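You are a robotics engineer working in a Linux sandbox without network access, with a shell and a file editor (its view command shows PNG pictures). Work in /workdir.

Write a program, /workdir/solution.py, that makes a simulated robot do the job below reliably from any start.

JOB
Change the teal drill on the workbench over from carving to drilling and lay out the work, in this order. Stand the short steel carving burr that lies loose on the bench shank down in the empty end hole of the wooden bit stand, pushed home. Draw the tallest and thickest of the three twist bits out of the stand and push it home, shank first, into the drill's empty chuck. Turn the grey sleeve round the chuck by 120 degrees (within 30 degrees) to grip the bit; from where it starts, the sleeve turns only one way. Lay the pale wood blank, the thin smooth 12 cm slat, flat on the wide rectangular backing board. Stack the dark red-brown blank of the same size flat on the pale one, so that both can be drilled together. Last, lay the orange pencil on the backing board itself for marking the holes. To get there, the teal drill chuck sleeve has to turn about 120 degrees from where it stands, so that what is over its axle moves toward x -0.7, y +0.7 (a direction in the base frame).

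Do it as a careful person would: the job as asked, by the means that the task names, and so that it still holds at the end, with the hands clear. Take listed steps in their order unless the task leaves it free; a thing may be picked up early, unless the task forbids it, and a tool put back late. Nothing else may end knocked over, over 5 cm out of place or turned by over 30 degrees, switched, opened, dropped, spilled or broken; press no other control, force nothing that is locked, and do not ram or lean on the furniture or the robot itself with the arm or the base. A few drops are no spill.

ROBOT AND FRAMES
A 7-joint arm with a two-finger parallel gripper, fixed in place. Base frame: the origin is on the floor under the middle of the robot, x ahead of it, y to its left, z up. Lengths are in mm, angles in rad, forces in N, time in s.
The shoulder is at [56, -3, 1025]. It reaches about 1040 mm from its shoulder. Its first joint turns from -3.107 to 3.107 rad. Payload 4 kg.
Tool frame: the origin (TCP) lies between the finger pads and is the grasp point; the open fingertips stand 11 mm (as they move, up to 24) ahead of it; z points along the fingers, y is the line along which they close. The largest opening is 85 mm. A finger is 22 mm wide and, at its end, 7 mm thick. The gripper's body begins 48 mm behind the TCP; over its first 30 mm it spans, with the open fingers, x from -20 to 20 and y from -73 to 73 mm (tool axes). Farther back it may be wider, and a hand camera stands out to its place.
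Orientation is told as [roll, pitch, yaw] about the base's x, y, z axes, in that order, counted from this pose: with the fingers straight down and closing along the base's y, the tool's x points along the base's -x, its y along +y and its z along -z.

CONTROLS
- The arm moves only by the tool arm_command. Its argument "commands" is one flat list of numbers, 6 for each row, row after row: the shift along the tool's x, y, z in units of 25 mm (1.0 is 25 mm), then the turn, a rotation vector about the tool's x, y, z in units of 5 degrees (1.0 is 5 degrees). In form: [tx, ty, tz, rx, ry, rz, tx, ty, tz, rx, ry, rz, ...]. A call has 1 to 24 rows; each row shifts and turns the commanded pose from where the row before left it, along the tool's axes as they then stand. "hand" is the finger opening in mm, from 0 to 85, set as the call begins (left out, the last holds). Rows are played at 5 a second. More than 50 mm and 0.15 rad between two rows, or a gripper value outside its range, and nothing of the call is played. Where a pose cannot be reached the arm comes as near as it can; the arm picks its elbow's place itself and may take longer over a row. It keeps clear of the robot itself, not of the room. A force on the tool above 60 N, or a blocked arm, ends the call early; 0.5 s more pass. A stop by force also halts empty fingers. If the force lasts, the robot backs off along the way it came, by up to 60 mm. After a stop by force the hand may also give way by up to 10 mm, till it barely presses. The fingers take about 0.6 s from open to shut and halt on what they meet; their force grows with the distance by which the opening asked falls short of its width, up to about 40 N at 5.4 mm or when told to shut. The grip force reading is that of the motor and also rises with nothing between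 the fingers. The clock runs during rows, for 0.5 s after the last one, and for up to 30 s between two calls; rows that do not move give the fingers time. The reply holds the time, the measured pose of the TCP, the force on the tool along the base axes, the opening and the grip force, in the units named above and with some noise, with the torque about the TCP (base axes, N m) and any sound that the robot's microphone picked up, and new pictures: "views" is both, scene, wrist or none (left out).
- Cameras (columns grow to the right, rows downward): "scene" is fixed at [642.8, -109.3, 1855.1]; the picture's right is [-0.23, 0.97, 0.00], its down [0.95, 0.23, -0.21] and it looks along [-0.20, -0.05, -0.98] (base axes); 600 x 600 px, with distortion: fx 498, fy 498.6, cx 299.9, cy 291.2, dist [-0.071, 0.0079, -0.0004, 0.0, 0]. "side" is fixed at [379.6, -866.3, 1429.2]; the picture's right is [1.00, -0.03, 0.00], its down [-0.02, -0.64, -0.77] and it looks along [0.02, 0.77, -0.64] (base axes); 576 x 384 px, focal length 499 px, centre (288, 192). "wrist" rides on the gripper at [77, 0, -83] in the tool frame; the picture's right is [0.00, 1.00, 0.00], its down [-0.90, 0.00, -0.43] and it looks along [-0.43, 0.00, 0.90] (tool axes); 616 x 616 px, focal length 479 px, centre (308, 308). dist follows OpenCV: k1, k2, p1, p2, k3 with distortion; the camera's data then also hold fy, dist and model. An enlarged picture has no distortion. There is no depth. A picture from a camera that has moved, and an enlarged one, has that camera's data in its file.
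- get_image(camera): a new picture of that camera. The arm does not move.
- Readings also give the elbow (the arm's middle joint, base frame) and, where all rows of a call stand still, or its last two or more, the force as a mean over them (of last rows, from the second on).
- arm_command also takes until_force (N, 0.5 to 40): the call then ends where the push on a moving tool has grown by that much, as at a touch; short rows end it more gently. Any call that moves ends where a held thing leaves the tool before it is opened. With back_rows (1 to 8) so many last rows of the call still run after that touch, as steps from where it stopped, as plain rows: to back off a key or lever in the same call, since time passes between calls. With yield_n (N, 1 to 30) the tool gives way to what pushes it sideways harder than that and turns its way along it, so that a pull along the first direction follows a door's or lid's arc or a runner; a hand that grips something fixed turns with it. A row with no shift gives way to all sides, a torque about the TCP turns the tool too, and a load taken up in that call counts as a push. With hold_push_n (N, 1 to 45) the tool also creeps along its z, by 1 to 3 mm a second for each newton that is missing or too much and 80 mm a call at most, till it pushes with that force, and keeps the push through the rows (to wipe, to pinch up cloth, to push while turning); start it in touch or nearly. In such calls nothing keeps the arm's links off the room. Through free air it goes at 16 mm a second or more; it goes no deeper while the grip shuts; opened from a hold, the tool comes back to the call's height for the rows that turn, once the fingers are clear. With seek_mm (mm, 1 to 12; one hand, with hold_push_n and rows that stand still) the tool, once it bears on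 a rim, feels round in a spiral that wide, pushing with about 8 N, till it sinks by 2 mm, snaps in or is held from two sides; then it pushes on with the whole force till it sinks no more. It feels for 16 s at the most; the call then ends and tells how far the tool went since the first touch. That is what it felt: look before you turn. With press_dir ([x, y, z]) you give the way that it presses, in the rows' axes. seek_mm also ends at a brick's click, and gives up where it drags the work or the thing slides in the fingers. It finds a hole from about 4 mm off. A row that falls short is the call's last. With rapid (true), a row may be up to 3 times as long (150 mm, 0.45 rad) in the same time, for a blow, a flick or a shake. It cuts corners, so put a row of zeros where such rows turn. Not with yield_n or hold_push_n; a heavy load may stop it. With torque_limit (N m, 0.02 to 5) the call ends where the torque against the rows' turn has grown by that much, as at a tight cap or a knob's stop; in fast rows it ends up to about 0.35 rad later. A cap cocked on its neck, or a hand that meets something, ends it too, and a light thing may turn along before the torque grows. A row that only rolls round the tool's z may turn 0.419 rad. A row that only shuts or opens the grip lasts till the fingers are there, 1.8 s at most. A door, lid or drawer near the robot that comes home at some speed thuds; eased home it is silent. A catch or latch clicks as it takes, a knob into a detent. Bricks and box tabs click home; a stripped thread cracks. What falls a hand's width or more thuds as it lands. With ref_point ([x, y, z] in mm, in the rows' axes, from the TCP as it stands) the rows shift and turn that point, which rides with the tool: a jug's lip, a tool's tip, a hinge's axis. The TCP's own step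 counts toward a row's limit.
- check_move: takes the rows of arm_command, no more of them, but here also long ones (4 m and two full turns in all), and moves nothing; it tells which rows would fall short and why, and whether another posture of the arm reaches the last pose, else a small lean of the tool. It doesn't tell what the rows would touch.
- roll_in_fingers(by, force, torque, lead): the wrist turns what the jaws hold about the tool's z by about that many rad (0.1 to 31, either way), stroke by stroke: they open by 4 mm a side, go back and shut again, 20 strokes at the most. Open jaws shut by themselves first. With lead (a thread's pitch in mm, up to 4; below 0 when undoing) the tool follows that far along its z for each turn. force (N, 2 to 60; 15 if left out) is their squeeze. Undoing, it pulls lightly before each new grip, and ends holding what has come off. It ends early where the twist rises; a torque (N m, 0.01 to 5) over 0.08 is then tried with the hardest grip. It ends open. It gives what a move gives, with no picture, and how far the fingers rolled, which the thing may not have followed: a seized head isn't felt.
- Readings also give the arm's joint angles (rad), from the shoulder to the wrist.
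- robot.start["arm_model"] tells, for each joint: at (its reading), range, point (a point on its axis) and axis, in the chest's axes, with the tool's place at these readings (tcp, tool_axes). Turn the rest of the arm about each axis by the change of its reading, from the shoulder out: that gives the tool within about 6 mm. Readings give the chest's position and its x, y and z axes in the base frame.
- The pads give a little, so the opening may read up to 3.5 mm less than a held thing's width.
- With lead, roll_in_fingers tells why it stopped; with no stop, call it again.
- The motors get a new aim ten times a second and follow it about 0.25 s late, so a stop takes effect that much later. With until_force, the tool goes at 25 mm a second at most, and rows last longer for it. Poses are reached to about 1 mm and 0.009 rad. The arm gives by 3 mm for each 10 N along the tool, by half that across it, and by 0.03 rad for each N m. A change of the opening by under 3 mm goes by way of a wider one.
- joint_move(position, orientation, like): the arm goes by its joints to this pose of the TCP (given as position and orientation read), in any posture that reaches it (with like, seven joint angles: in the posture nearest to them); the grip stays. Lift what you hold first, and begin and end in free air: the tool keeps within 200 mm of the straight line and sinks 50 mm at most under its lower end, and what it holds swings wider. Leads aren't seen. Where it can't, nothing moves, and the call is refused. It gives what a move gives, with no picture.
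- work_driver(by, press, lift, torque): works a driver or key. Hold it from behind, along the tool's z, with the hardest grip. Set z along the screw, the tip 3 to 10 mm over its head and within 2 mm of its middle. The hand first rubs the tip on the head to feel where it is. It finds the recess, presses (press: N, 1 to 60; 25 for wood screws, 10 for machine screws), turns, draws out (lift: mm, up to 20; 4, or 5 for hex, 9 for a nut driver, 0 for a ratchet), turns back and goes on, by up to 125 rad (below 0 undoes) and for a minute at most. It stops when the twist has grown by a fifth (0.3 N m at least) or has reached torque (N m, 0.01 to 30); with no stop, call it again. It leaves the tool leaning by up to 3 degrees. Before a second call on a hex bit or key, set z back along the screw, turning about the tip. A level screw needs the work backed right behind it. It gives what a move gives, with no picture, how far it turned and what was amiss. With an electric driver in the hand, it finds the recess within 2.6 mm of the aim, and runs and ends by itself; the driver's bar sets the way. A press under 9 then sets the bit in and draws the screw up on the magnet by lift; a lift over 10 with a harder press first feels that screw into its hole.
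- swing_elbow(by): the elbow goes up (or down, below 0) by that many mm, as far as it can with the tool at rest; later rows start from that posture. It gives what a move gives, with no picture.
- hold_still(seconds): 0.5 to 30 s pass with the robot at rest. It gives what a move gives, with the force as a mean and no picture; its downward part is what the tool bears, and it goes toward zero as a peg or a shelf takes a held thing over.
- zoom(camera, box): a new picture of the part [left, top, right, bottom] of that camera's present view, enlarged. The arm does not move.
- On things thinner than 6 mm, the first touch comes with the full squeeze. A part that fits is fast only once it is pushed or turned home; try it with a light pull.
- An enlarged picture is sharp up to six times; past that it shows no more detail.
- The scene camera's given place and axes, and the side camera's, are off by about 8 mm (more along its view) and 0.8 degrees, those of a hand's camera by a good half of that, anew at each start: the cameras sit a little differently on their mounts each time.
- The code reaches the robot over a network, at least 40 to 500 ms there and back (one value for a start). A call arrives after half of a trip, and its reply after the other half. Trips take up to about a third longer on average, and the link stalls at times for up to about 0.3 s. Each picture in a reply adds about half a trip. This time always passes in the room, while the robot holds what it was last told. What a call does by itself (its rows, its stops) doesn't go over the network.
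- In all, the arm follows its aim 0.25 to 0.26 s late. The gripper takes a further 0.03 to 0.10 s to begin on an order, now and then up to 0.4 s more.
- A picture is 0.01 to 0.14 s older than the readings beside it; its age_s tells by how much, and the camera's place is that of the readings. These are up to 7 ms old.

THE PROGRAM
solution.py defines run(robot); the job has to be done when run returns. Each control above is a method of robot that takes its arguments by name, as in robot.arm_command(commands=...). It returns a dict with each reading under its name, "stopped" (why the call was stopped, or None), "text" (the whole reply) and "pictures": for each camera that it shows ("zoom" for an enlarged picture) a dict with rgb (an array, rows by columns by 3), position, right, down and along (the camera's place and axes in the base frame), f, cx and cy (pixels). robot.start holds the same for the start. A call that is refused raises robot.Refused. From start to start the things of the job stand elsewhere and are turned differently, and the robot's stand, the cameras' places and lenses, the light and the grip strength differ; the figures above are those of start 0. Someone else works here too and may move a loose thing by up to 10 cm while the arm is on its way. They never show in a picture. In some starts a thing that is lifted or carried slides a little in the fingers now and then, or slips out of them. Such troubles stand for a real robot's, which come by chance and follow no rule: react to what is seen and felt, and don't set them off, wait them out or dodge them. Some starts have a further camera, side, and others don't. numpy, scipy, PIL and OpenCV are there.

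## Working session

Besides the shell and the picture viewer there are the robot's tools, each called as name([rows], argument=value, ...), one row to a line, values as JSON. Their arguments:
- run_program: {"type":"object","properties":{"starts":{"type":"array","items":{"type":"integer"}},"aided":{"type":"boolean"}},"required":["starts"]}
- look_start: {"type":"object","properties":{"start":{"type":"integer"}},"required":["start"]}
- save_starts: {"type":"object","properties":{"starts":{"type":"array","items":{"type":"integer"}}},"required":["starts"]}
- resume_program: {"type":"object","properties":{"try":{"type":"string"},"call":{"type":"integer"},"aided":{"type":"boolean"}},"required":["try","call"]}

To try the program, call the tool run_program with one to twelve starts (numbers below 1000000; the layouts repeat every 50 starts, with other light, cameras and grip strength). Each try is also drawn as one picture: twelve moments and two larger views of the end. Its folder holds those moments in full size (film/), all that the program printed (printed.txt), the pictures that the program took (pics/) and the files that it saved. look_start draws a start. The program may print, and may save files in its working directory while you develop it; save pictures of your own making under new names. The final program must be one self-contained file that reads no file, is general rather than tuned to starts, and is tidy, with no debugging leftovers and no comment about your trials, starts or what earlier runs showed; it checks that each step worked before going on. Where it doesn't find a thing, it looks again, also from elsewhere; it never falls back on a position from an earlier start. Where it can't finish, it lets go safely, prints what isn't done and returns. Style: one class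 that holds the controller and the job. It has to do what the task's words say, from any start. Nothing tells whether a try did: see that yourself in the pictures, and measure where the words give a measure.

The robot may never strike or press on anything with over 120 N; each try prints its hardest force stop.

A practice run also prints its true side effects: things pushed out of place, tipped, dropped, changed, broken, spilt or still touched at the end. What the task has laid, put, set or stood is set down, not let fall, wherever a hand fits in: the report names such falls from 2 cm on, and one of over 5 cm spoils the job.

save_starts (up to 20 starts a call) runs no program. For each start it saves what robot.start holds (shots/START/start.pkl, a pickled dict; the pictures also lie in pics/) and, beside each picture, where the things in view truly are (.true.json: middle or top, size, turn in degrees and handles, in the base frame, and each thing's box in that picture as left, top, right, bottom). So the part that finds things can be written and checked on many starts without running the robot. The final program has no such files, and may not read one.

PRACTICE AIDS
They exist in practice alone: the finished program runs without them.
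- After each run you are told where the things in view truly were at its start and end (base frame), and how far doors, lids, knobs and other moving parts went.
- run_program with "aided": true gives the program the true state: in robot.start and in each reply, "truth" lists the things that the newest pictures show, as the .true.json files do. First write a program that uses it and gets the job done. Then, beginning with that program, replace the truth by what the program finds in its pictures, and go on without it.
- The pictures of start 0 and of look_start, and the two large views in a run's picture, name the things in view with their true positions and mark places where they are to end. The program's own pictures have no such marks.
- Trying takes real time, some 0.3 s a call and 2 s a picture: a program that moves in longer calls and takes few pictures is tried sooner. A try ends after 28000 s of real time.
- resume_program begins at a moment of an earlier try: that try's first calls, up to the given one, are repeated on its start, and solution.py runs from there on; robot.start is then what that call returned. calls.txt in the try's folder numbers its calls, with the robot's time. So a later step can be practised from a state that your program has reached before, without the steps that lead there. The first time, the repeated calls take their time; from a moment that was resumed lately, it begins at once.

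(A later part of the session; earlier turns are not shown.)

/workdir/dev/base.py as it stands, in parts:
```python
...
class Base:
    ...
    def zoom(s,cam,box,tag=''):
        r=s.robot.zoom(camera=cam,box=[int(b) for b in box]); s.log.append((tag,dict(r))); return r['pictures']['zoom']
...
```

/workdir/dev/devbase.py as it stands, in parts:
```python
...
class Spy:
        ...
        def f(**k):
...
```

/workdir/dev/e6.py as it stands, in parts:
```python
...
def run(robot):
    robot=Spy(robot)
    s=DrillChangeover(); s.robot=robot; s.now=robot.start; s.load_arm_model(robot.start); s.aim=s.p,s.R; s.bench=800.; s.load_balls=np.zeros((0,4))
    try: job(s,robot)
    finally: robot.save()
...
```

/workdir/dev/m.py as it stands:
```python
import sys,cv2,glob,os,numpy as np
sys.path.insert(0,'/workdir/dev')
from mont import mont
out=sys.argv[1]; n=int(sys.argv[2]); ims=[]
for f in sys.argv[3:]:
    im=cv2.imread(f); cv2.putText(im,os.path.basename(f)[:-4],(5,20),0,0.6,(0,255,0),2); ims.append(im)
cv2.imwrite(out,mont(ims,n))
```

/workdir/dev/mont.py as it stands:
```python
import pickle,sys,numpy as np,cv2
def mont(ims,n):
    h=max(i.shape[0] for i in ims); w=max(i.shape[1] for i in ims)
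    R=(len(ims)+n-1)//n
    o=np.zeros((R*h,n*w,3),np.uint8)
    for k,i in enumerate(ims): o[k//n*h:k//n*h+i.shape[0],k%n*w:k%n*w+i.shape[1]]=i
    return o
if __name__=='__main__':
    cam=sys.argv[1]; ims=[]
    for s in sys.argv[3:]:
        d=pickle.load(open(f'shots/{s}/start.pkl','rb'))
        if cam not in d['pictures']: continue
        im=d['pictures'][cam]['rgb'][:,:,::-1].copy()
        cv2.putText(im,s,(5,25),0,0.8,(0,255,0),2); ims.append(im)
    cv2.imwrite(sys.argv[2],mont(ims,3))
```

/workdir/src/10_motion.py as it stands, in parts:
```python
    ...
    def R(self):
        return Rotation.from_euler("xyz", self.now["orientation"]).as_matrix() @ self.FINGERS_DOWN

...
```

```bash
cd /workdir; python3 -c "
import pickle,numpy as np
for s in (6,0,3,36,39):
    L=pickle.load(open(f'runs/009_start{s}/log.pkl','rb'))
    last={}
    print('==',s)
    for i,(n,k,r) in enumerate(L):
        for t in r.get('truth',[]):
            if t['name'] in('dark wood blank','pale wood blank','orange pencil','carving burr','backing board') and 'centre' in t:
                c=np.array(t['centre'])
                if t['name'] in last and np.linalg.norm(c-last[t['name']][0])>3: print(i,n,r.get('position'),t['name'],last[t['name']],'->',c,t.get('yaw'))
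                last[t['name']]=(c,i)
" | grep -v burr | head -60
```

```text
== 6
120 arm_command [323.5, -263.9, 884.6] pale wood blank (array([ 323., -264.,  809.]), 119) -> [ 324. -264.  870.] -73.0
122 arm_command [324.3, -262.5, 1021.2] pale wood blank (array([ 324., -264.,  869.]), 121) -> [ 324. -263. 1007.] -73.0
123 joint_move [423.0, -533.6, 1020.3] pale wood blank (array([ 324., -263., 1007.]), 122) -> [ 423. -534. 1006.] -180.0
124 arm_command [440.8, -558.3, 871.3] pale wood blank (array([ 423., -534., 1006.]), 123) -> [ 440. -558.  857.] -180.0
126 arm_command [440.4, -558.4, 851.5] pale wood blank (array([ 440., -558.,  857.]), 125) -> [ 440. -558.  837.] -180.0
127 arm_command [441.5, -559.3, 845.4] pale wood blank (array([ 440., -558.,  837.]), 126) -> [ 441. -559.  831.] -180.0
137 arm_command [466.0, -302.8, 835.3] dark wood blank (array([ 465., -303.,  809.]), 136) -> [ 520. -307.  809.] 95.0
139 arm_command [467.4, -304.2, 841.8] dark wood blank (array([ 520., -307.,  809.]), 138) -> [ 492. -311.  809.] 102.0
141 arm_command [465.1, -303.2, 853.3] dark wood blank (array([ 492., -311.,  809.]), 140) -> [ 488. -310.  809.] 102.0
162 arm_command [788.1, -396.5, 886.8] orange pencil (array([ 795., -408.,  804.]), 161) -> [ 794. -407.  863.] -63.0
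164 arm_command [748.2, -382.7, 1014.4] orange pencil (array([ 793., -407.,  863.]), 163) -> [ 753. -393.  990.] -63.0
165 joint_move [575.8, -556.4, 1017.5] orange pencil (array([ 753., -393.,  990.]), 164) -> [ 588. -556.  994.] 0.0
166 arm_command [578.2, -560.2, 875.9] orange pencil (array([ 588., -556.,  994.]), 165) -> [ 590. -560.  852.] 0.0
168 arm_command [578.5, -560.2, 854.7] orange pencil (array([ 590., -560.,  852.]), 167) -> [ 590. -560.  831.] 0.0
169 arm_command [577.7, -560.0, 849.5] orange pencil (array([ 590., -560.,  831.]), 168) -> [ 589. -560.  825.] 0.0
== 0
120 arm_command [408.0, -70.5, 883.5] pale wood blank (array([407., -71., 809.]), 119) -> [408. -70. 870.] 92.0
122 arm_command [404.1, -71.6, 1020.1] pale wood blank (array([408., -70., 869.]), 121) -> [ 404.  -71. 1006.] 92.0
123 joint_move [671.6, -190.8, 1019.9] pale wood blank (array([ 404.,  -71., 1006.]), 122) -> [ 672. -191. 1000.] 45.0
124 arm_command [671.4, -190.1, 869.0] pale wood blank (array([ 672., -191., 1000.]), 123) -> [ 672. -190.  849.] 45.0
126 arm_command [671.5, -190.6, 851.1] pale wood blank (array([ 672., -190.,  849.]), 125) -> [ 672. -190.  831.] 45.0
141 arm_command [728.2, 101.1, 883.8] dark wood blank (array([728., 101., 809.]), 140) -> [728. 101. 821.] 105.0
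142 arm_command [727.8, 101.0, 882.4] dark wood blank (array([728., 101., 821.]), 141) -> [724.  99. 809.] 106.0
162 arm_command [605.1, -48.0, 885.6] orange pencil (array([605., -49., 803.]), 161) -> [604. -48. 864.] -16.0
== 3
116 arm_command [275.1, -422.4, 882.6] pale wood blank (array([ 275., -422.,  809.]), 115) -> [ 275. -423.  869.] 49.0
== 36
119 arm_command [476.9, 302.2, 882.9] pale wood blank (array([477., 300., 809.]), 118) -> [475. 302. 869.] 9.0
== 39
122 arm_command [259.3, 409.4, 883.5] pale wood blank (array([259., 409., 809.]), 121) -> [259. 409. 870.] -38.0
124 arm_command [259.6, 409.3, 1021.1] pale wood blank (array([259., 409., 869.]), 123) -> [ 259.  409. 1007.] -38.0
125 joint_move [560.5, 340.1, 1019.5] pale wood blank (array([ 259.,  409., 1007.]), 124) -> [ 560.  340. 1006.] -90.0
126 arm_command [560.3, 340.8, 869.9] pale wood blank (array([ 560.,  340., 1006.]), 125) -> [560. 341. 856.] -90.0
128 arm_command [560.2, 340.8, 849.1] pale wood blank (array([560., 341., 856.]), 127) -> [560. 341. 835.] -90.0
129 arm_command [560.4, 340.2, 845.1] pale wood blank (array([560., 341., 835.]), 128) -> [560. 340. 831.] -90.0
143 arm_command [289.7, 185.4, 882.6] dark wood blank (array([290., 186., 809.]), 142) -> [290. 185. 868.] 141.0
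145 arm_command [290.2, 185.0, 1019.8] dark wood blank (array([290., 185., 869.]), 144) -> [ 290.  185. 1006.] 141.0
146 joint_move [560.6, 340.0, 1019.9] dark wood blank (array([ 290.,  185., 1006.]), 145) -> [ 560.  340. 1006.] 90.0
147 arm_command [560.7, 340.7, 889.0] dark wood blank (array([ 560.,  340., 1006.]), 146) -> [560. 340. 875.] 90.0
149 arm_command [560.7, 340.7, 869.1] dark wood blank (array([561., 340., 875.]), 148) -> [560. 340. 855.] 90.0
150 arm_command [560.7, 340.7, 863.0] dark wood blank (array([560., 340., 855.]), 149) -> [561. 340. 849.] 90.0
164 arm_command [367.2, 574.5, 885.1] orange pencil (array([367., 575., 804.]), 163) -> [367. 574. 864.] -121.0
166 arm_command [363.6, 568.6, 1019.8] orange pencil (array([367., 574., 864.]), 165) -> [363. 569. 998.] -121.0
167 joint_move [520.6, 451.5, 1019.6] orange pencil (array([363., 569., 998.]), 166) -> [520. 451. 998.] -90.0
168 arm_command [560.6, 490.6, 871.0] orange pencil (array([520., 451., 998.]), 167) -> [561. 490. 850.] -90.0
170 arm_command [560.7, 490.8, 851.5] orange pencil (array([561., 490., 850.]), 169) -> [561. 491. 830.] -90.0
171 arm_command [560.3, 490.8, 846.8] orange pencil (array([561., 491., 830.]), 170) -> [560. 491. 825.] -90.0
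```

```bash
cd /workdir; sed -n 183,192p runs/009_start6/printed.txt | cut -c1-200; ls runs/009_start6/pics | tail -32 | tr '\n' ' '; cat runs/009_start6/calls.txt | sed -n 160,176p | cut -c1-200
```

```text
 #130 254.5 arm_c {'views': 'wrist'} [440.5, -560.0, 914.5] F[0.15, 0.12, 0.04] T[0.02, -0.03, 0.02] w64.7/0.1   
SNAP laid
    truth pale wood blank {'centre': [441.0, -559.0, 831.0], 'yaw': -180.0, 'tilt': 0, 'foot_top_z': [822.0, 840.0]}
INHAND laid pale wood blank [-0.5  1.  83.5] 0 -180.0
 #132 256.8 arm_c  [430.6, -542.6, 996.6] F[0.1, 0.0, -0.6] T[0.02, 0.0, -0.01] w64.7/0.1   
 #133 261.4 joint  [464.7, -303.0, 997.5] F[-0.4, -0.4, 0.5] T[-0.02, 0.05, 0.02] w64.7/0.1   [-0.827, 0.525, -0.302, 1.339, 0.154, 1.299, -0.923]
 #134 263.3 arm_c  [464.0, -303.3, 914.2] F[-0.3, 0.4, 0.0] T[0.05, -0.02, 0.0] w64.7/0.0   
 #135 264.6 arm_c {'views': 'wrist'} [464.0, -303.3, 914.6] F[-0.11, 0.1, -0.29] T[-0.01, 0.0, 0.0] w64.7/0.1   
SNAP pre dark wood blank
moved [0. 0. 0.]
149_wrist.json 149_wrist.png 151_wrist.json 151_wrist.png 156_wrist.json 156_wrist.png 161_wrist.json 161_wrist.png 162_scene.json 162_scene.png 166_wrist.json 166_wrist.png 172_wrist.json 172_wrist.png 174_wrist.json 174_wrist.png 179_wrist.json 179_wrist.png 184_wrist.json 184_wrist.png 185_scene.json 185_scene.png 189_wrist.json 189_wrist.png 195_wrist.json 195_wrist.png 197_wrist.json 197_wrist.png 202_wrist.json 202_wrist.png 207_wrist.json 207_wrist.png 160 315.1 s arm_command
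161 316.4 s arm_command
162 318.3 s arm_command
163 319.6 s arm_command
164 321.5 s arm_command
165 328.0 s joint_move
166 330.4 s arm_command
167 331.6 s arm_command
168 333.1 s arm_command
169 336.2 s arm_command
170 338.2 s arm_command
171 339.6 s arm_command
172 341.0 s arm_command
173 342.8 s arm_command
```

```bash
cd /workdir; mkdir -p /tmp/v; python3 dev/m.py /tmp/v/a.png 3 shots/0/pics/000_scene.png shots/3/pics/000_scene.png shots/4/pics/000_scene.png shots/6/pics/000_scene.png shots/36/pics/000_scene.png shots/39/pics/000_scene.png; python3 dev/m.py /tmp/v/b.png 3 runs/009_start0/pics/0{07,08,10,11,13,14}_wrist.png; cat runs/009_start0/pics/007_wrist.json; cat runs/009_start0/pics/021_zoom.json
```

```text
{"position": [415.7, -263.5, 1090.1], "right": [-0.896, 0.444, -0.0007], "down": [0.444, 0.896, 0.0024], "along": [0.0017, 0.0018, -1.0], "f": 479.4, "cx": 308.0, "cy": 308.0, "age_s": 0.013}{"position": [393.4, -460.0, 1036.5], "right": [-0.4999, -0.8661, -0.0009], "down": [-0.8661, 0.4999, -0.0001], "along": [0.0005, 0.0007, -1.0], "f": 1342.4, "cx": 308.0, "cy": 308.0, "age_s": 0.035}
```

View /tmp/v/a.png

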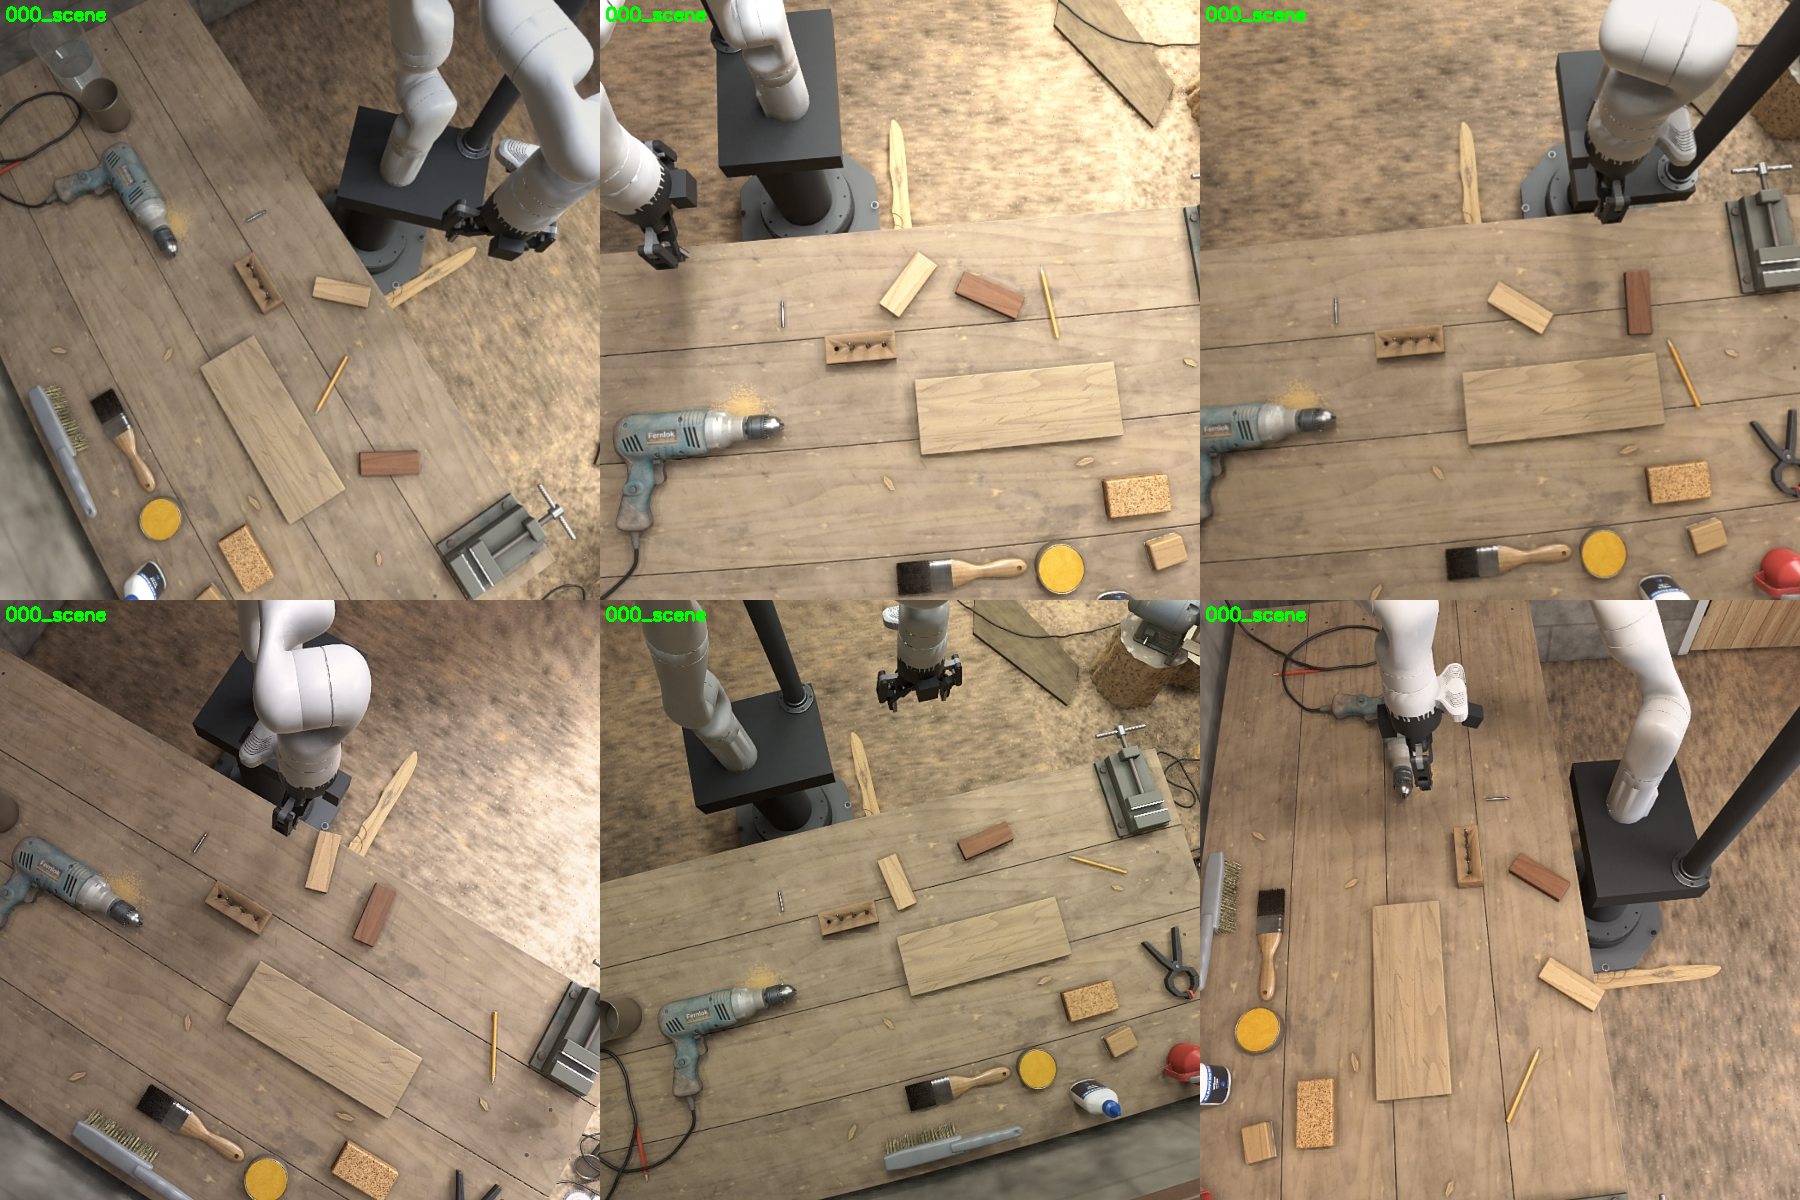

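View /tmp/v/b.png

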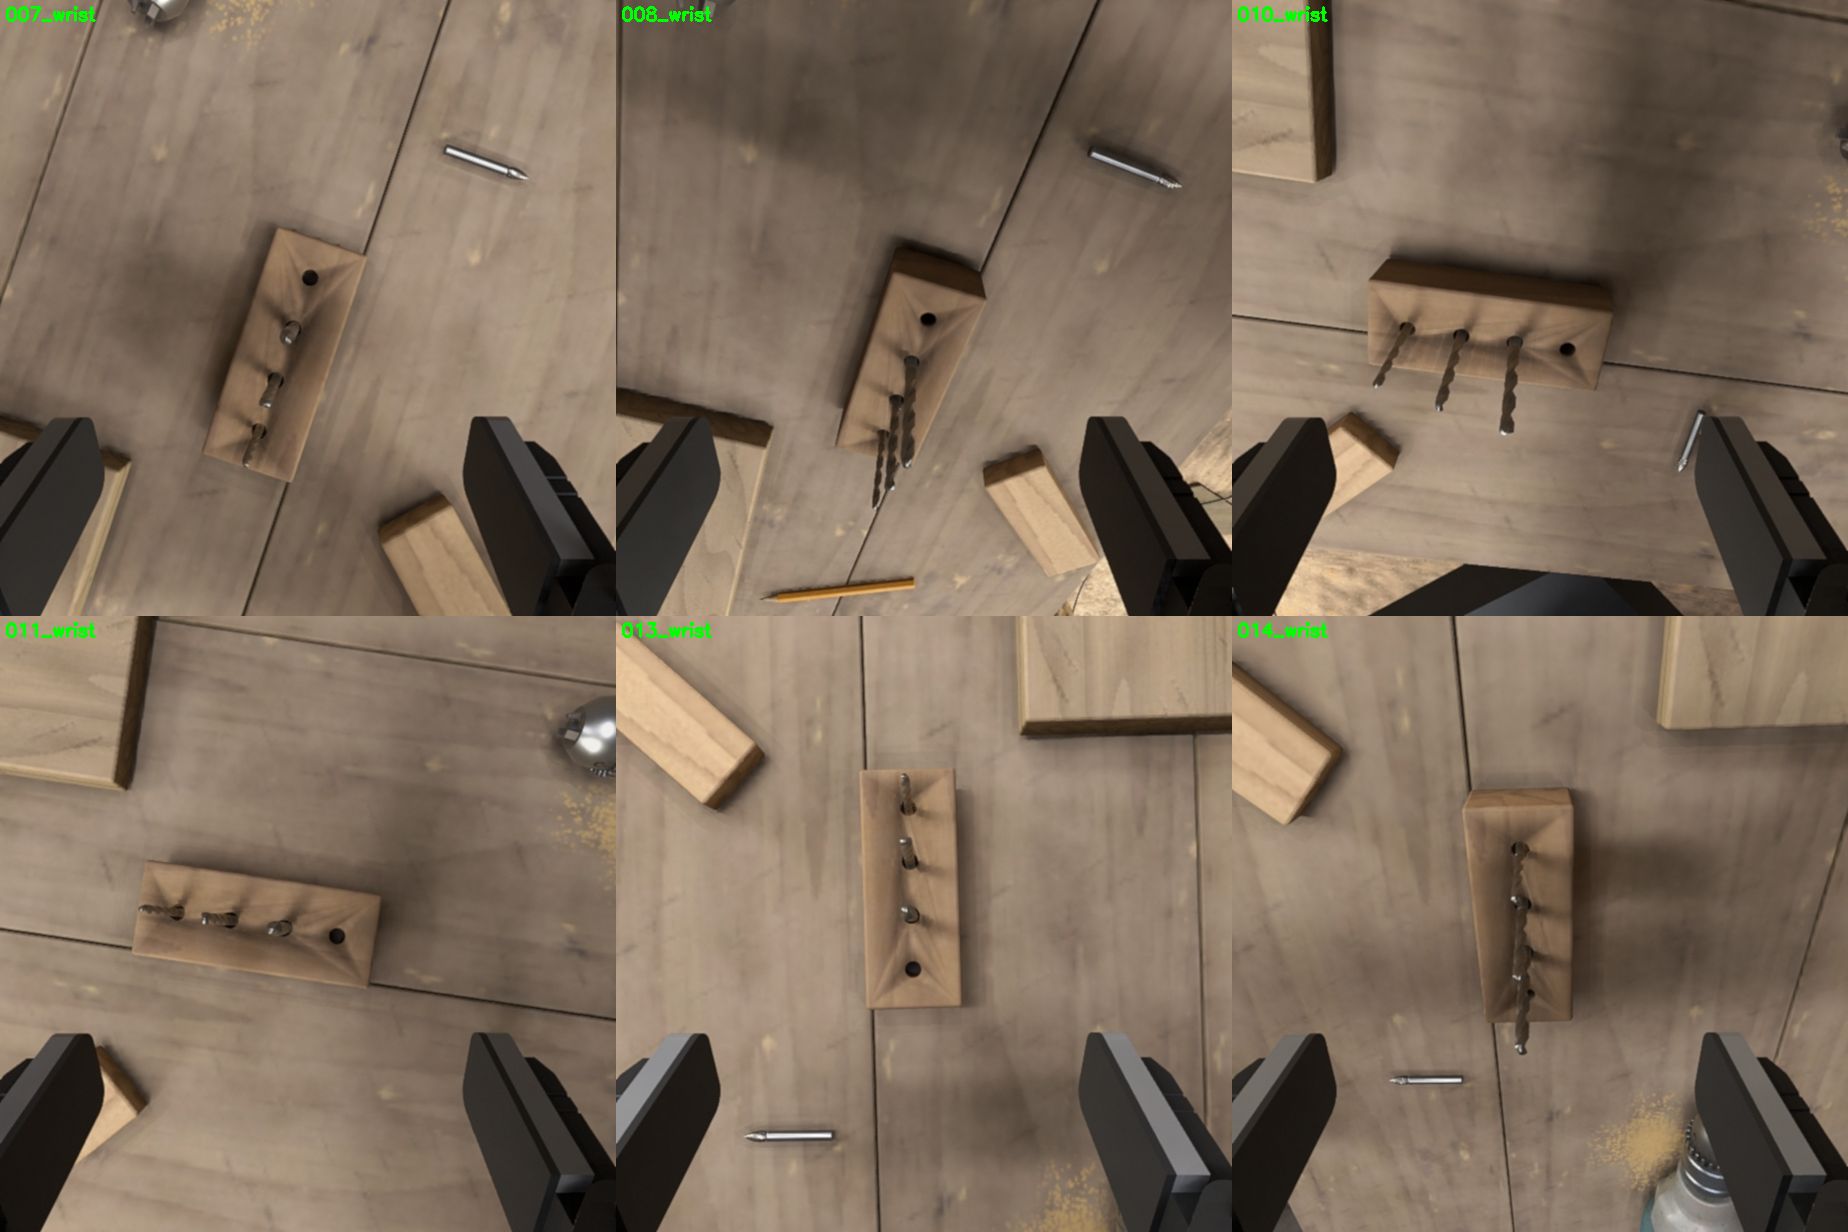

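```bash
cd /workdir; for s in 0 3 6 36 39; do ls runs/009_start$s/pics | grep zoom.png | tr '\n' ' '; echo; done; python3 - <<'E'
import glob,subprocess
fs=[]
for k in (0,1):
  for s in (0,3,39):
    fs.append(sorted(glob.glob(f'/workdir/runs/009_start{s}/pics/*zoom.png'))[k])
subprocess.run(['python3','dev/m.py','/tmp/v/a.png','3']+fs)
fs=[sorted(glob.glob(f'/workdir/runs/009_start6/pics/*zoom.png'))[k] for k in (2,4,5,7,8,9)]
subprocess.run(['python3','dev/m.py','/tmp/v/b.png','3']+fs)
E
```

```text
021_zoom.png 027_zoom.png 041_zoom.png 045_zoom.png 053_zoom.png 075_zoom.png 079_zoom.png 087_zoom.png 091_zoom.png 092_zoom.png 
016_zoom.png 022_zoom.png 036_zoom.png 039_zoom.png 047_zoom.png 067_zoom.png 071_zoom.png 080_zoom.png 083_zoom.png 084_zoom.png 
017_zoom.png 024_zoom.png 041_zoom.png 044_zoom.png 052_zoom.png 075_zoom.png 079_zoom.png 088_zoom.png 091_zoom.png 092_zoom.png 
017_zoom.png 023_zoom.png 038_zoom.png 042_zoom.png 050_zoom.png 073_zoom.png 077_zoom.png 085_zoom.png 089_zoom.png 090_zoom.png 
022_zoom.png 028_zoom.png 042_zoom.png 045_zoom.png 058_zoom.png 078_zoom.png 081_zoom.png 088_zoom.png 092_zoom.png 093_zoom.png 
```

View /tmp/v/a.png

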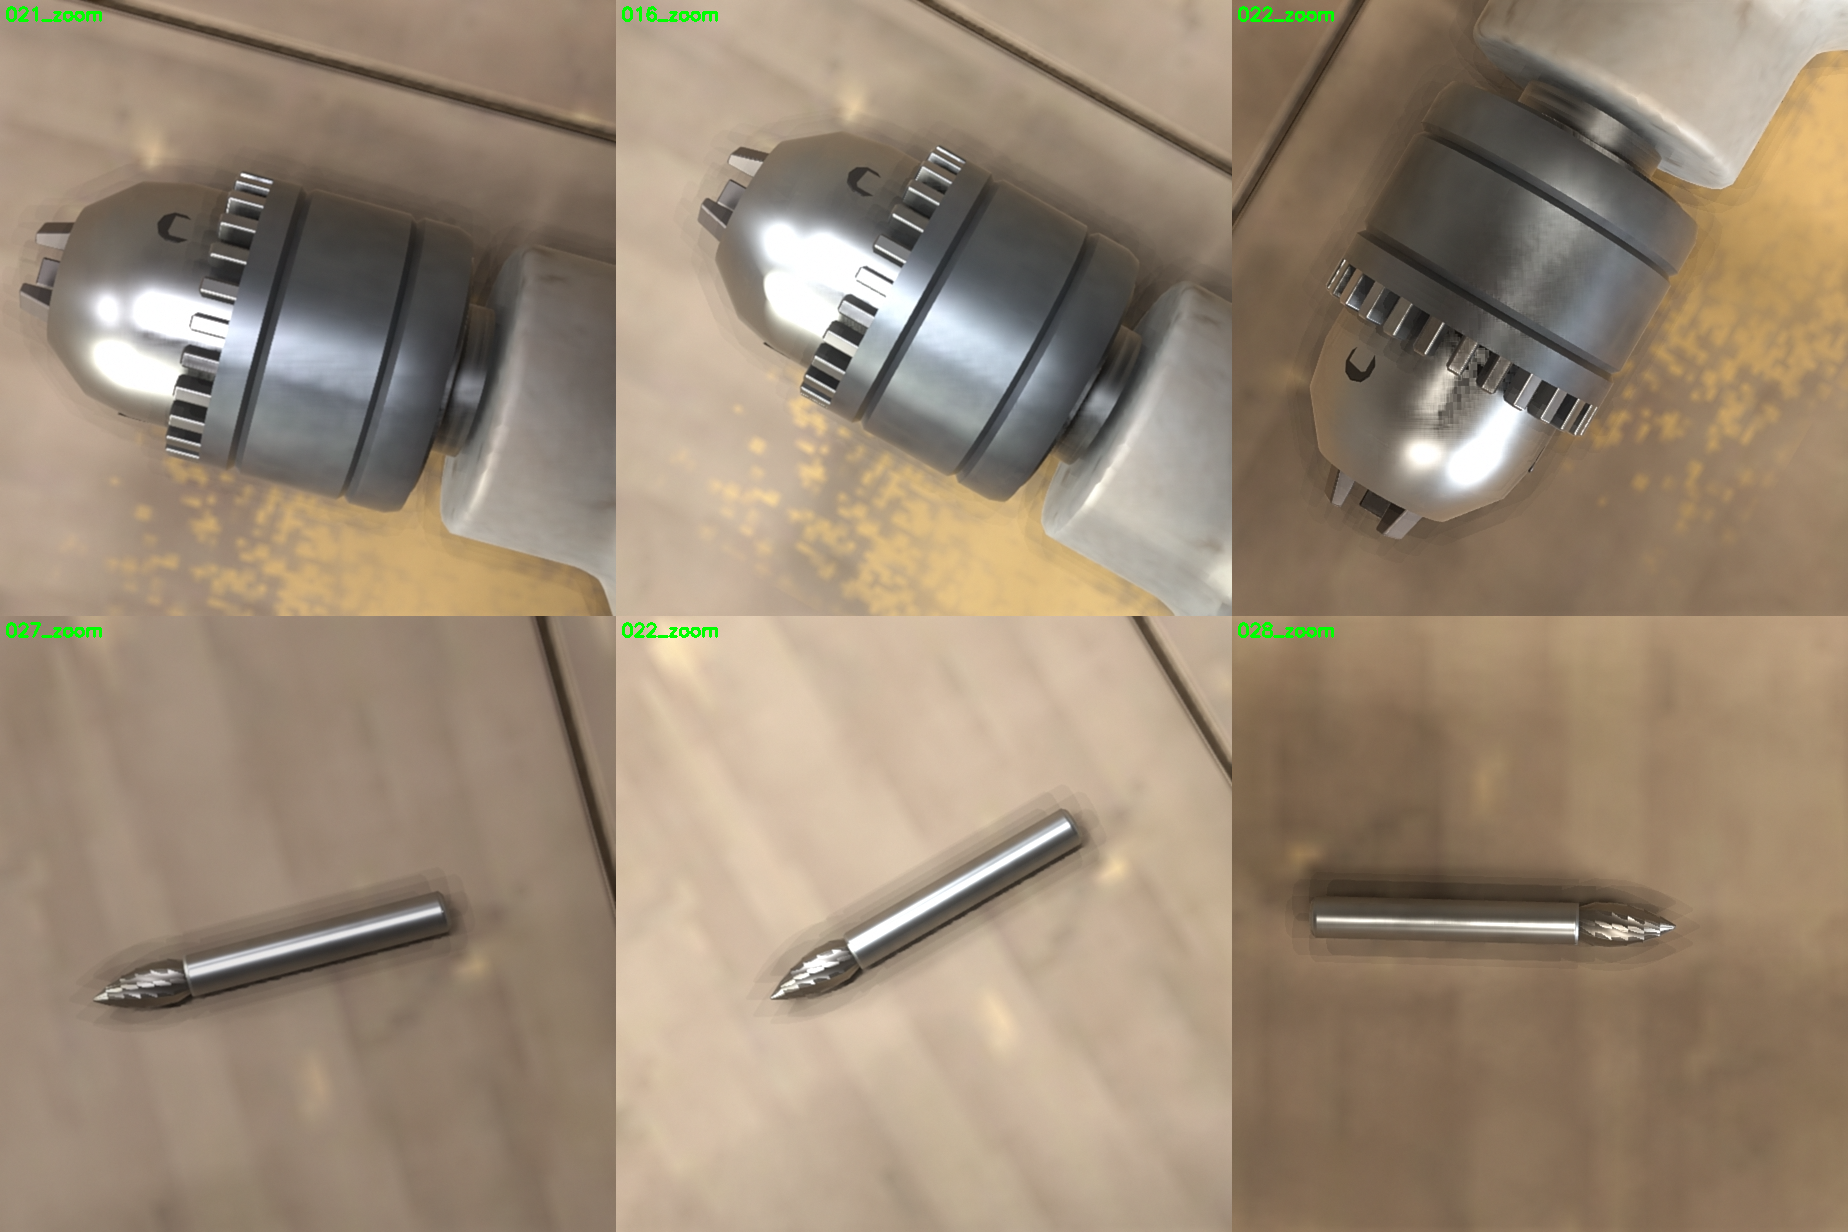

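View /tmp/v/b.png

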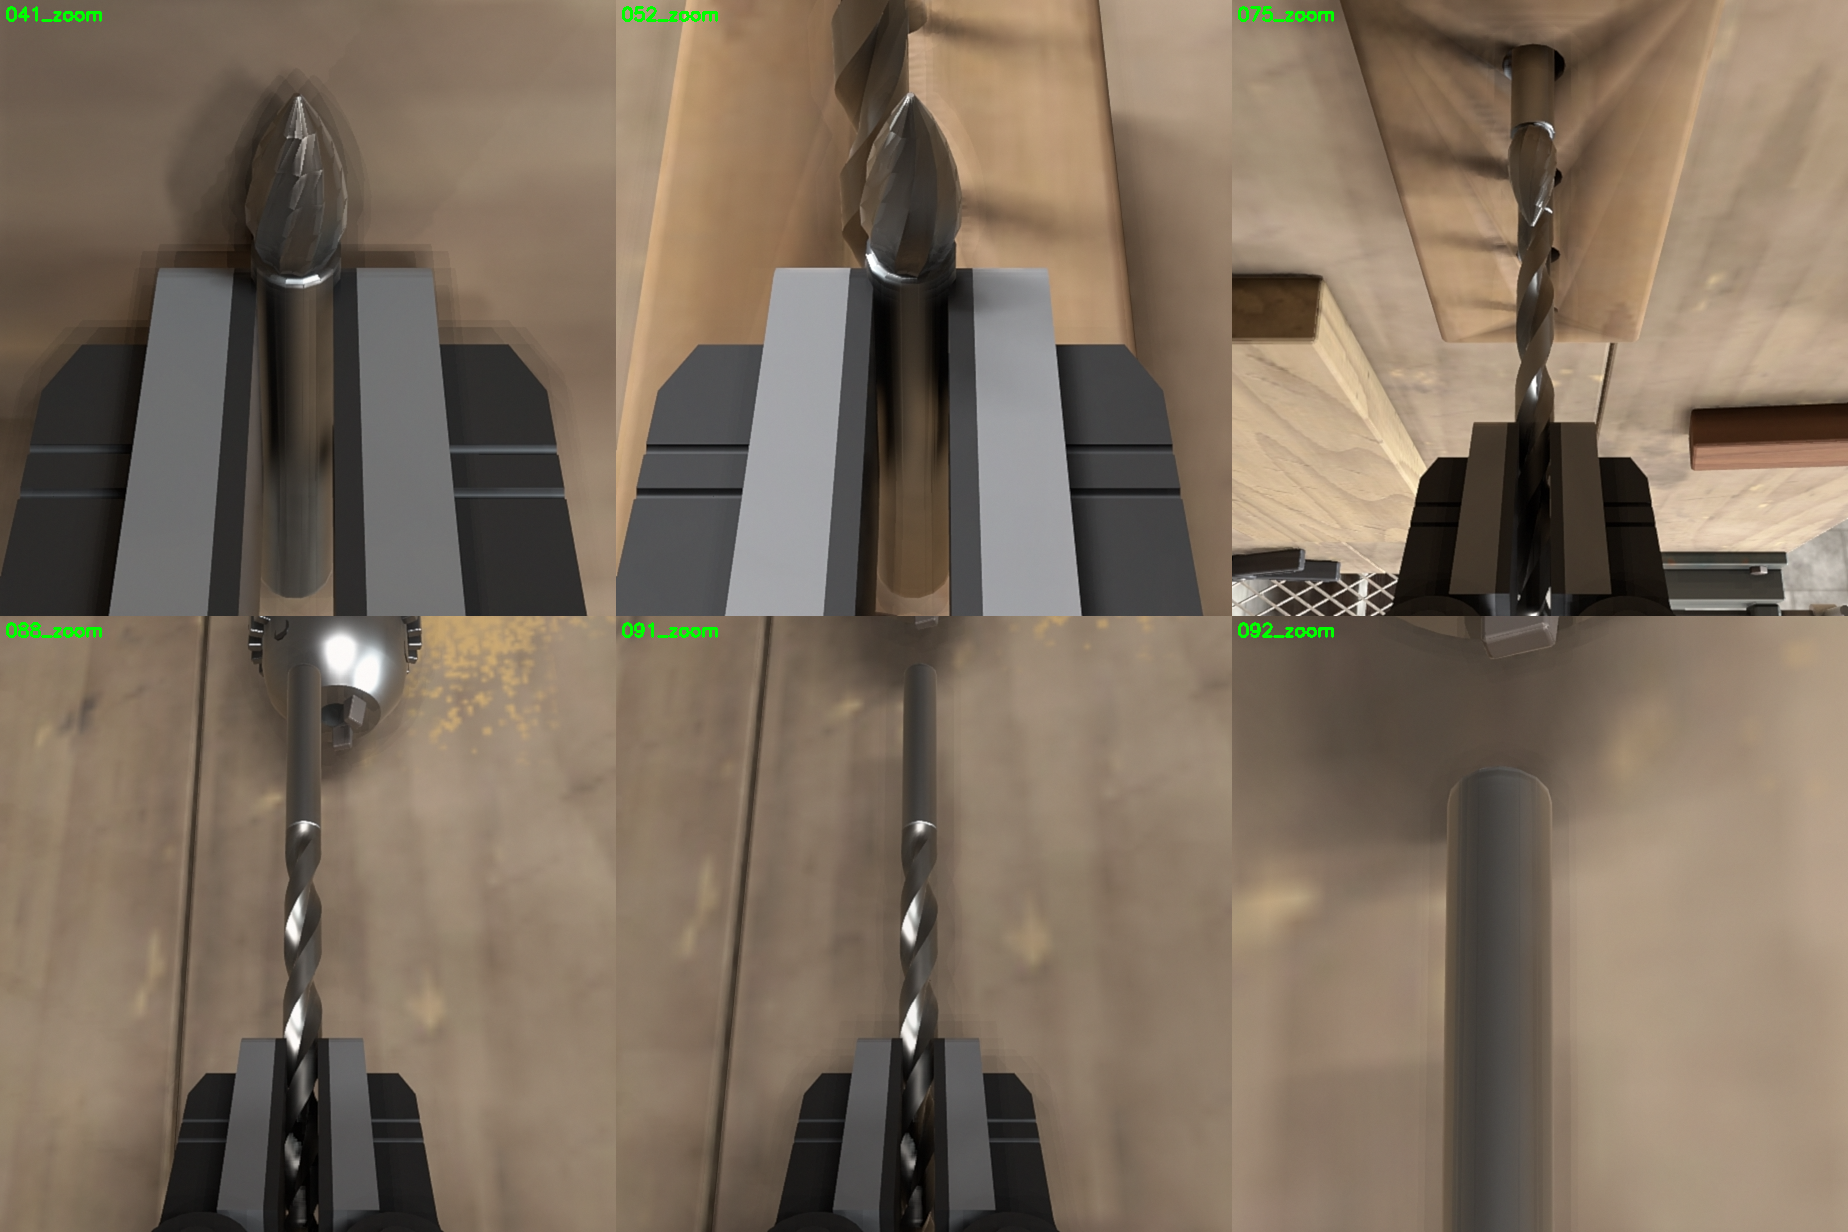

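```bash
cd /workdir; cat > dev/rec.py <<'E'
"""Load pictures + log of a run."""
import json,glob,pickle,re,cv2,numpy as np,os
def pic(f):
    d=json.load(open(f[:-4]+'.json')); d={k:(np.array(v) if isinstance(v,list) else v) for k,v in d.items()}
    d['rgb']=cv2.imread(f)[...,::-1].copy(); d['file']=f; return d
def run(folder):
    L=pickle.load(open(folder+'/log.pkl','rb'))
    files=sorted(glob.glob(folder+'/pics/*.png'))
    files=[f for f in files if re.match(r'\d\d\d_(wrist|zoom|scene|side)\.png',os.path.basename(f))]
    P=[pic(f) for f in files]; out=[]
    for i,(n,k,r) in enumerate(L):
        for c,p in r.get('pictures',{}).items():
            for q in P:
                if 'i' not in q and q['file'].endswith(c+'.png') and np.allclose(q['position'],p['position'],atol=0.06) and abs(q['f']-p['f'])<0.06:
                    q['i']=i; q['cam']=k.get('camera',c); q['reply']=r if 'position' in r else [x[2] for x in L[:i] if 'position' in x[2]][-1]; q['logged']=p; out.append(q); break
    return L,out
def truth(L,i,name):
    for n,k,r in L[:i+1][::-1]:
        for t in r.get('truth',[]):
            if t['name']==name: return t
E
python3 - <<'E'
import sys; sys.path.insert(0,'/workdir/dev')
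import rec,numpy as np
from scipy.spatial.transform import Rotation
np.set_printoptions(precision=4,suppress=True,linewidth=200)
for s in (0,3,6):
    L,P=rec.run(f'/workdir/runs/009_start{s}')
    print(len(P),P[3]['logged'])
    for p in P[:12]:
        if p['cam']!='wrist': continue
        r=p['reply']; R=Rotation.from_euler('xyz',r['orientation']).as_matrix()@np.diag([-1.,1,-1])
        print(p['file'][-14:],R.T@(p['position']-r['position']),R.T@p['along'],R.T@p['right'],p['f'],p['cx'])
print([ (k,v) for k,v in L[0][2].items() if k not in('pictures','text','truth','arm_model')])
print(L[0][2]['text'])
E
```

```text
54 {'position': array([ 415.7, -263.5, 1090.1]), 'right': array([-0.896 ,  0.444 , -0.0007]), 'down': array([0.444 , 0.896 , 0.0024]), 'along': array([ 0.0017,  0.0018, -1.    ]), 'f': 479.4, 'cx': 308.0, 'cy': 308.0, 'age_s': 0.013}
/000_wrist.png [ 77.1  -0.1 -84.4] [-0.4303  0.      0.9027] [-0.001   1.     -0.0004] 479.4 308.0
/007_wrist.png [ 77.6323  -0.0701 -83.8133] [-0.4308  0.0011  0.9025] [ 0.0004  1.     -0.0011] 479.4 308.0
/008_wrist.png [ 76.8636  -0.0029 -84.229 ] [-0.4299 -0.0012  0.9028] [-0.0001  1.      0.0012] 479.4 308.0
/010_wrist.png [ 76.8298   0.5148 -84.0634] [-0.4311 -0.0013  0.9023] [-0.001   1.0001  0.0009] 479.4 308.0
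/011_wrist.png [ 77.3676   0.2314 -83.9003] [-0.4305 -0.0005  0.9026] [-0.001   1.      0.0001] 479.4 308.0
/013_wrist.png [ 76.8807  -0.047  -84.0968] [-0.4305  0.0005  0.9026] [-0.0004  1.     -0.0007] 479.4 308.0
/014_wrist.png [ 76.6207  -0.0828 -84.2108] [-0.4291 -0.0006  0.9033] [-0.0011  1.      0.0001] 479.4 308.0
/019_wrist.png [ 77.357    0.3592 -84.2014] [-0.4303 -0.0009  0.9027] [-0.0002  1.0001  0.0009] 479.4 308.0
s/021_zoom.png [ 77.314    0.3592 -84.1111] [-0.4304 -0.0009  0.9026] [-0.0003  1.      0.0009] 1342.4 308.0
/026_wrist.png [ 77.0439   0.016  -84.1666] [-0.4301 -0.0006  0.9028] [-0.0008  1.      0.0003] 479.4 308.0
42 {'position': array([ 157.9, -529.7, 1089.5]), 'right': array([-0.349 ,  0.9372,  0.0002]), 'down': array([ 0.9371,  0.349 , -0.0046]), 'along': array([-0.0044, -0.0015, -1.    ]), 'f': 479.4, 'cx': 308.0, 'cy': 308.0, 'age_s': 0.084}
/000_wrist.png [ 76.9   0.1 -83.7] [-0.4292  0.0012  0.9032] [ 0.0005  1.     -0.0011] 479.4 308.0
/003_wrist.png [ 77.245   -0.1759 -83.5521] [-0.4299  0.001   0.9029] [ 0.0005  1.0001 -0.001 ] 479.4 308.0
/004_wrist.png [ 76.4578  -0.2248 -83.9787] [-0.4291  0.0025  0.9033] [ 0.0007  1.0001 -0.0024] 479.4 308.0
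/006_wrist.png [ 77.1902   0.1162 -83.6852] [-0.4306  0.0023  0.9026] [ 0.0012  0.9999 -0.0019] 479.4 308.0
/007_wrist.png [ 77.3122  -0.1464 -83.7059] [-0.4312  0.0022  0.9023] [ 0.0006  1.     -0.0022] 479.4 308.0
/008_wrist.png [ 77.3167  -0.0733 -83.6319] [-0.4308 -0.0016  0.9024] [-0.0005  1.      0.0016] 479.4 308.0
/010_wrist.png [ 77.0024   0.018  -83.8557] [-0.4325 -0.0011  0.9016] [0.0011 1.     0.0016] 479.4 308.0
/015_wrist.png [ 77.3866   0.2033 -83.7085] [-0.4319 -0.0002  0.9019] [-0.0002  1.      0.0001] 479.4 308.0
s/016_zoom.png [ 77.3866   0.2033 -83.7085] [-0.4319 -0.0002  0.9019] [-0.0003  1.0001  0.0001] 1342.4 308.0
/021_wrist.png [ 77.5003   0.076  -83.5791] [-0.4318 -0.0006  0.902 ] [0.0001 1.0001 0.0007] 479.4 308.0
56 {'position': array([ 207.2, -429.9, 1090.1]), 'right': array([-0.485 ,  0.8745, -0.0024]), 'down': array([ 0.8745,  0.485 , -0.0012]), 'along': array([ 0.0001, -0.0027, -1.    ]), 'f': 479.4, 'cx': 308.0, 'cy': 308.0, 'age_s': 0.025}
/000_wrist.png [ 76.7   0.1 -84. ] [-0.4302 -0.0012  0.9027] [0.0002 1.     0.0014] 479.4 308.0
/003_wrist.png [ 77.088    0.0868 -83.8869] [-0.4294 -0.0006  0.9031] [-0.0007  1.      0.0003] 479.4 308.0
/005_wrist.png [ 76.4001  -0.0744 -84.1612] [-0.4292 -0.0013  0.9032] [-0.0002  1.      0.0014] 479.4 308.0
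/006_wrist.png [ 76.9022  -0.2606 -83.7649] [-0.4297  0.0009  0.9029] [-0.0003  1.0001 -0.0012] 479.4 308.0
/008_wrist.png [ 77.318   -0.221  -83.8132] [-0.4286  0.0004  0.9035] [ 0.0001  1.     -0.0005] 479.4 308.0
/009_wrist.png [ 77.4437   0.1282 -83.4932] [-0.4319  0.001   0.9019] [ 0.0001  1.     -0.0011] 479.4 308.0
/011_wrist.png [ 77.169    0.2546 -84.1034] [-0.4302  0.0015  0.9028] [-0.0014  1.     -0.0023] 479.4 308.0
/016_wrist.png [ 77.4784  -0.2033 -83.9239] [-0.4291  0.0012  0.9033] [ 0.0007  1.     -0.001 ] 479.4 308.0
s/017_zoom.png [ 77.4356  -0.203  -83.8335] [-0.4293  0.0011  0.9032] [ 0.0007  1.     -0.001 ] 1342.4 308.0
/023_wrist.png [ 77.2783  -0.0468 -83.9431] [-0.4306  0.0006  0.9025] [-0.0001  1.     -0.0007] 479.4 308.0
[('stopped', None), ('time_s', 0.0), ('position', [276.9, -254.8, 1127.9]), ('orientation', [0.0, 0.0, 0.0]), ('contact_force', [-0.2, 0.6, 0.1]), ('wrist_torque', [0.02, -0.01, -0.01]), ('width', 85.3), ('gripper_force', 0.0), ('joint angles', [-0.836, 0.047, 0.035, 1.548, -0.002, 1.546, -2.271]), ('elbow', [68.8, -18.3, 1447.8]), ('chest position', [0.1, 0.1, 1024.9]), ('chest axes', [[1.0, 0.0, 0.0], [0.0, 1.0, 0.0], [0.0, 0.0, 1.0]])]
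time_s: 0.0
position: [276.9, -254.8, 1127.9]
orientation: [0.0, 0.0, 0.0]
contact_force: [-0.2, 0.6, 0.1]
wrist_torque: [0.02, -0.01, -0.01]
width: 85.3
gripper_force: 0.0
joint angles: [-0.836, 0.047, 0.035, 1.548, -0.002, 1.546, -2.271]
elbow: [68.8, -18.3, 1447.8]
chest position: [0.1, 0.1, 1024.9]
chest axes: [[1.0, 0.0, 0.0], [0.0, 1.0, 0.0], [0.0, 0.0, 1.0]]
```

```bash
cd /workdir; cat > dev/cal1.py <<'E'
import sys,time; sys.path.insert(0,'/workdir/dev')
import rec,numpy as np,cv2
from scipy import ndimage
from scipy.optimize import least_squares
from scipy.spatial.transform import Rotation
np.set_printoptions(precision=2,suppress=True,linewidth=200)
def turn(w): return Rotation.from_rotvec(w).as_matrix()
def cam(p,m):
    A=np.column_stack([p['right'],p['down'],p['along']]); return p['position']+A@m[:3],A@turn(m[3:6]/300)
def proj(p,m,P):
    c,A=cam(p,m); d=(P-c)@A; return d[...,:2]/d[...,2:]*p['f']+[p['cx']-OFF,p['cy']-OFF]
def back(p,m,uv,z):
    c,A=cam(p,m); d=A@np.r_[(np.array(uv)-[p['cx']-OFF,p['cy']-OFF])/p['f'],1]; return c+d*(z-c[2])/d[2]
OFF=0.5
def grain(p,s):
    g=np.log(p['rgb'].astype(np.float32).mean(2)+8); B=lambda a,s:cv2.GaussianBlur(a,(0,0),s)
    b=B(g,s)-B(g,2.5*s); return b/np.sqrt(B(b*b,3*s+5)+1e-5)
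def calib(V,mid,z0,free_z=True):
    g=np.mgrid[-200:200:3.,-200:200:3.].reshape(2,-1).T+mid[:2]
    m=np.r_[np.zeros(6),z0]
    for s in (10,6,3.5,2,1.3):
        T=[grain(p,s) for p in V]
        def uv(m): return np.array([proj(p,m,np.c_[g,np.full(len(g),m[6])]) for p in V])
        u=uv(m); ok=(u.min(-1)>10)&(u.max(-1)<606)&~((u[...,1]>395)&(np.abs(u[...,0]-308)>135))
        ok&=ok.sum(0)>=2
        def res(m):
            u=uv(m); a=np.array([ndimage.map_coordinates(t,x.T[::-1],order=1,mode='nearest') for t,x in zip(T,u)])
            mean=(a*ok).sum(0)/np.maximum(ok.sum(0),1)
            return np.r_[(a-mean)[ok],m[:6]/5*0.5,0 if free_z else (m[6]-z0)*1e3]
        def jac(m): 
            return np.array([(res(m+e*0.2)-res(m-e*0.2))/0.4 for e in np.eye(7)]).T
        r=least_squares(res,m,jac=jac if free_z else jac,loss='cauchy',f_scale=0.4,max_nfev=25); m=r.x
        print('   ',s,m,r.nfev,np.median(np.abs(r.fun)))
    return m
def hole(p,m,H):
    u=proj(p,m,H); g=p['rgb'].astype(float).mean(2); x,y=np.round(u).astype(int)
    w=g[y-16:y+17,x-16:x+17]; k=w<(w.min()+np.median(w))/2; l,n=ndimage.label(k); k=l==l.flat[np.argmin(w)]; k=ndimage.binary_fill_holes(k)
    cy,cx=ndimage.center_of_mass(k); return back(p,m,(cx+x-16,cy+y-16),834)
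if __name__=='__main__':
  for s in (0,3,6,36,39):
    L,P=rec.run(f'/workdir/runs/009_start{s}'); V=[p for p in P if p['cam']=='wrist'][1:7]
    H=np.array(rec.truth(L,V[-1]['i'],'fourth stand hole')['centre'],float); H[2]=834
    t=time.time(); m=calib(V,H,float(sys.argv[1])); print(s,m,time.time()-t)
    print(np.array([hole(p,m,H)-H for p in V])[:,:2].T)
E
python3 dev/cal1.py 800
```

```text
Traceback (most recent call last):
  File "/workdir/dev/cal1.py", line 42, in <module>
    H=np.array(rec.truth(L,V[-1]['i'],'fourth stand hole')['centre'],float); H[2]=834
               ~~~~~~~~~~~~~~~~~~~~~~~~~~~~~~~~~~~~~~~~~~~^^^^^^^^^^
KeyError: 'centre'
```

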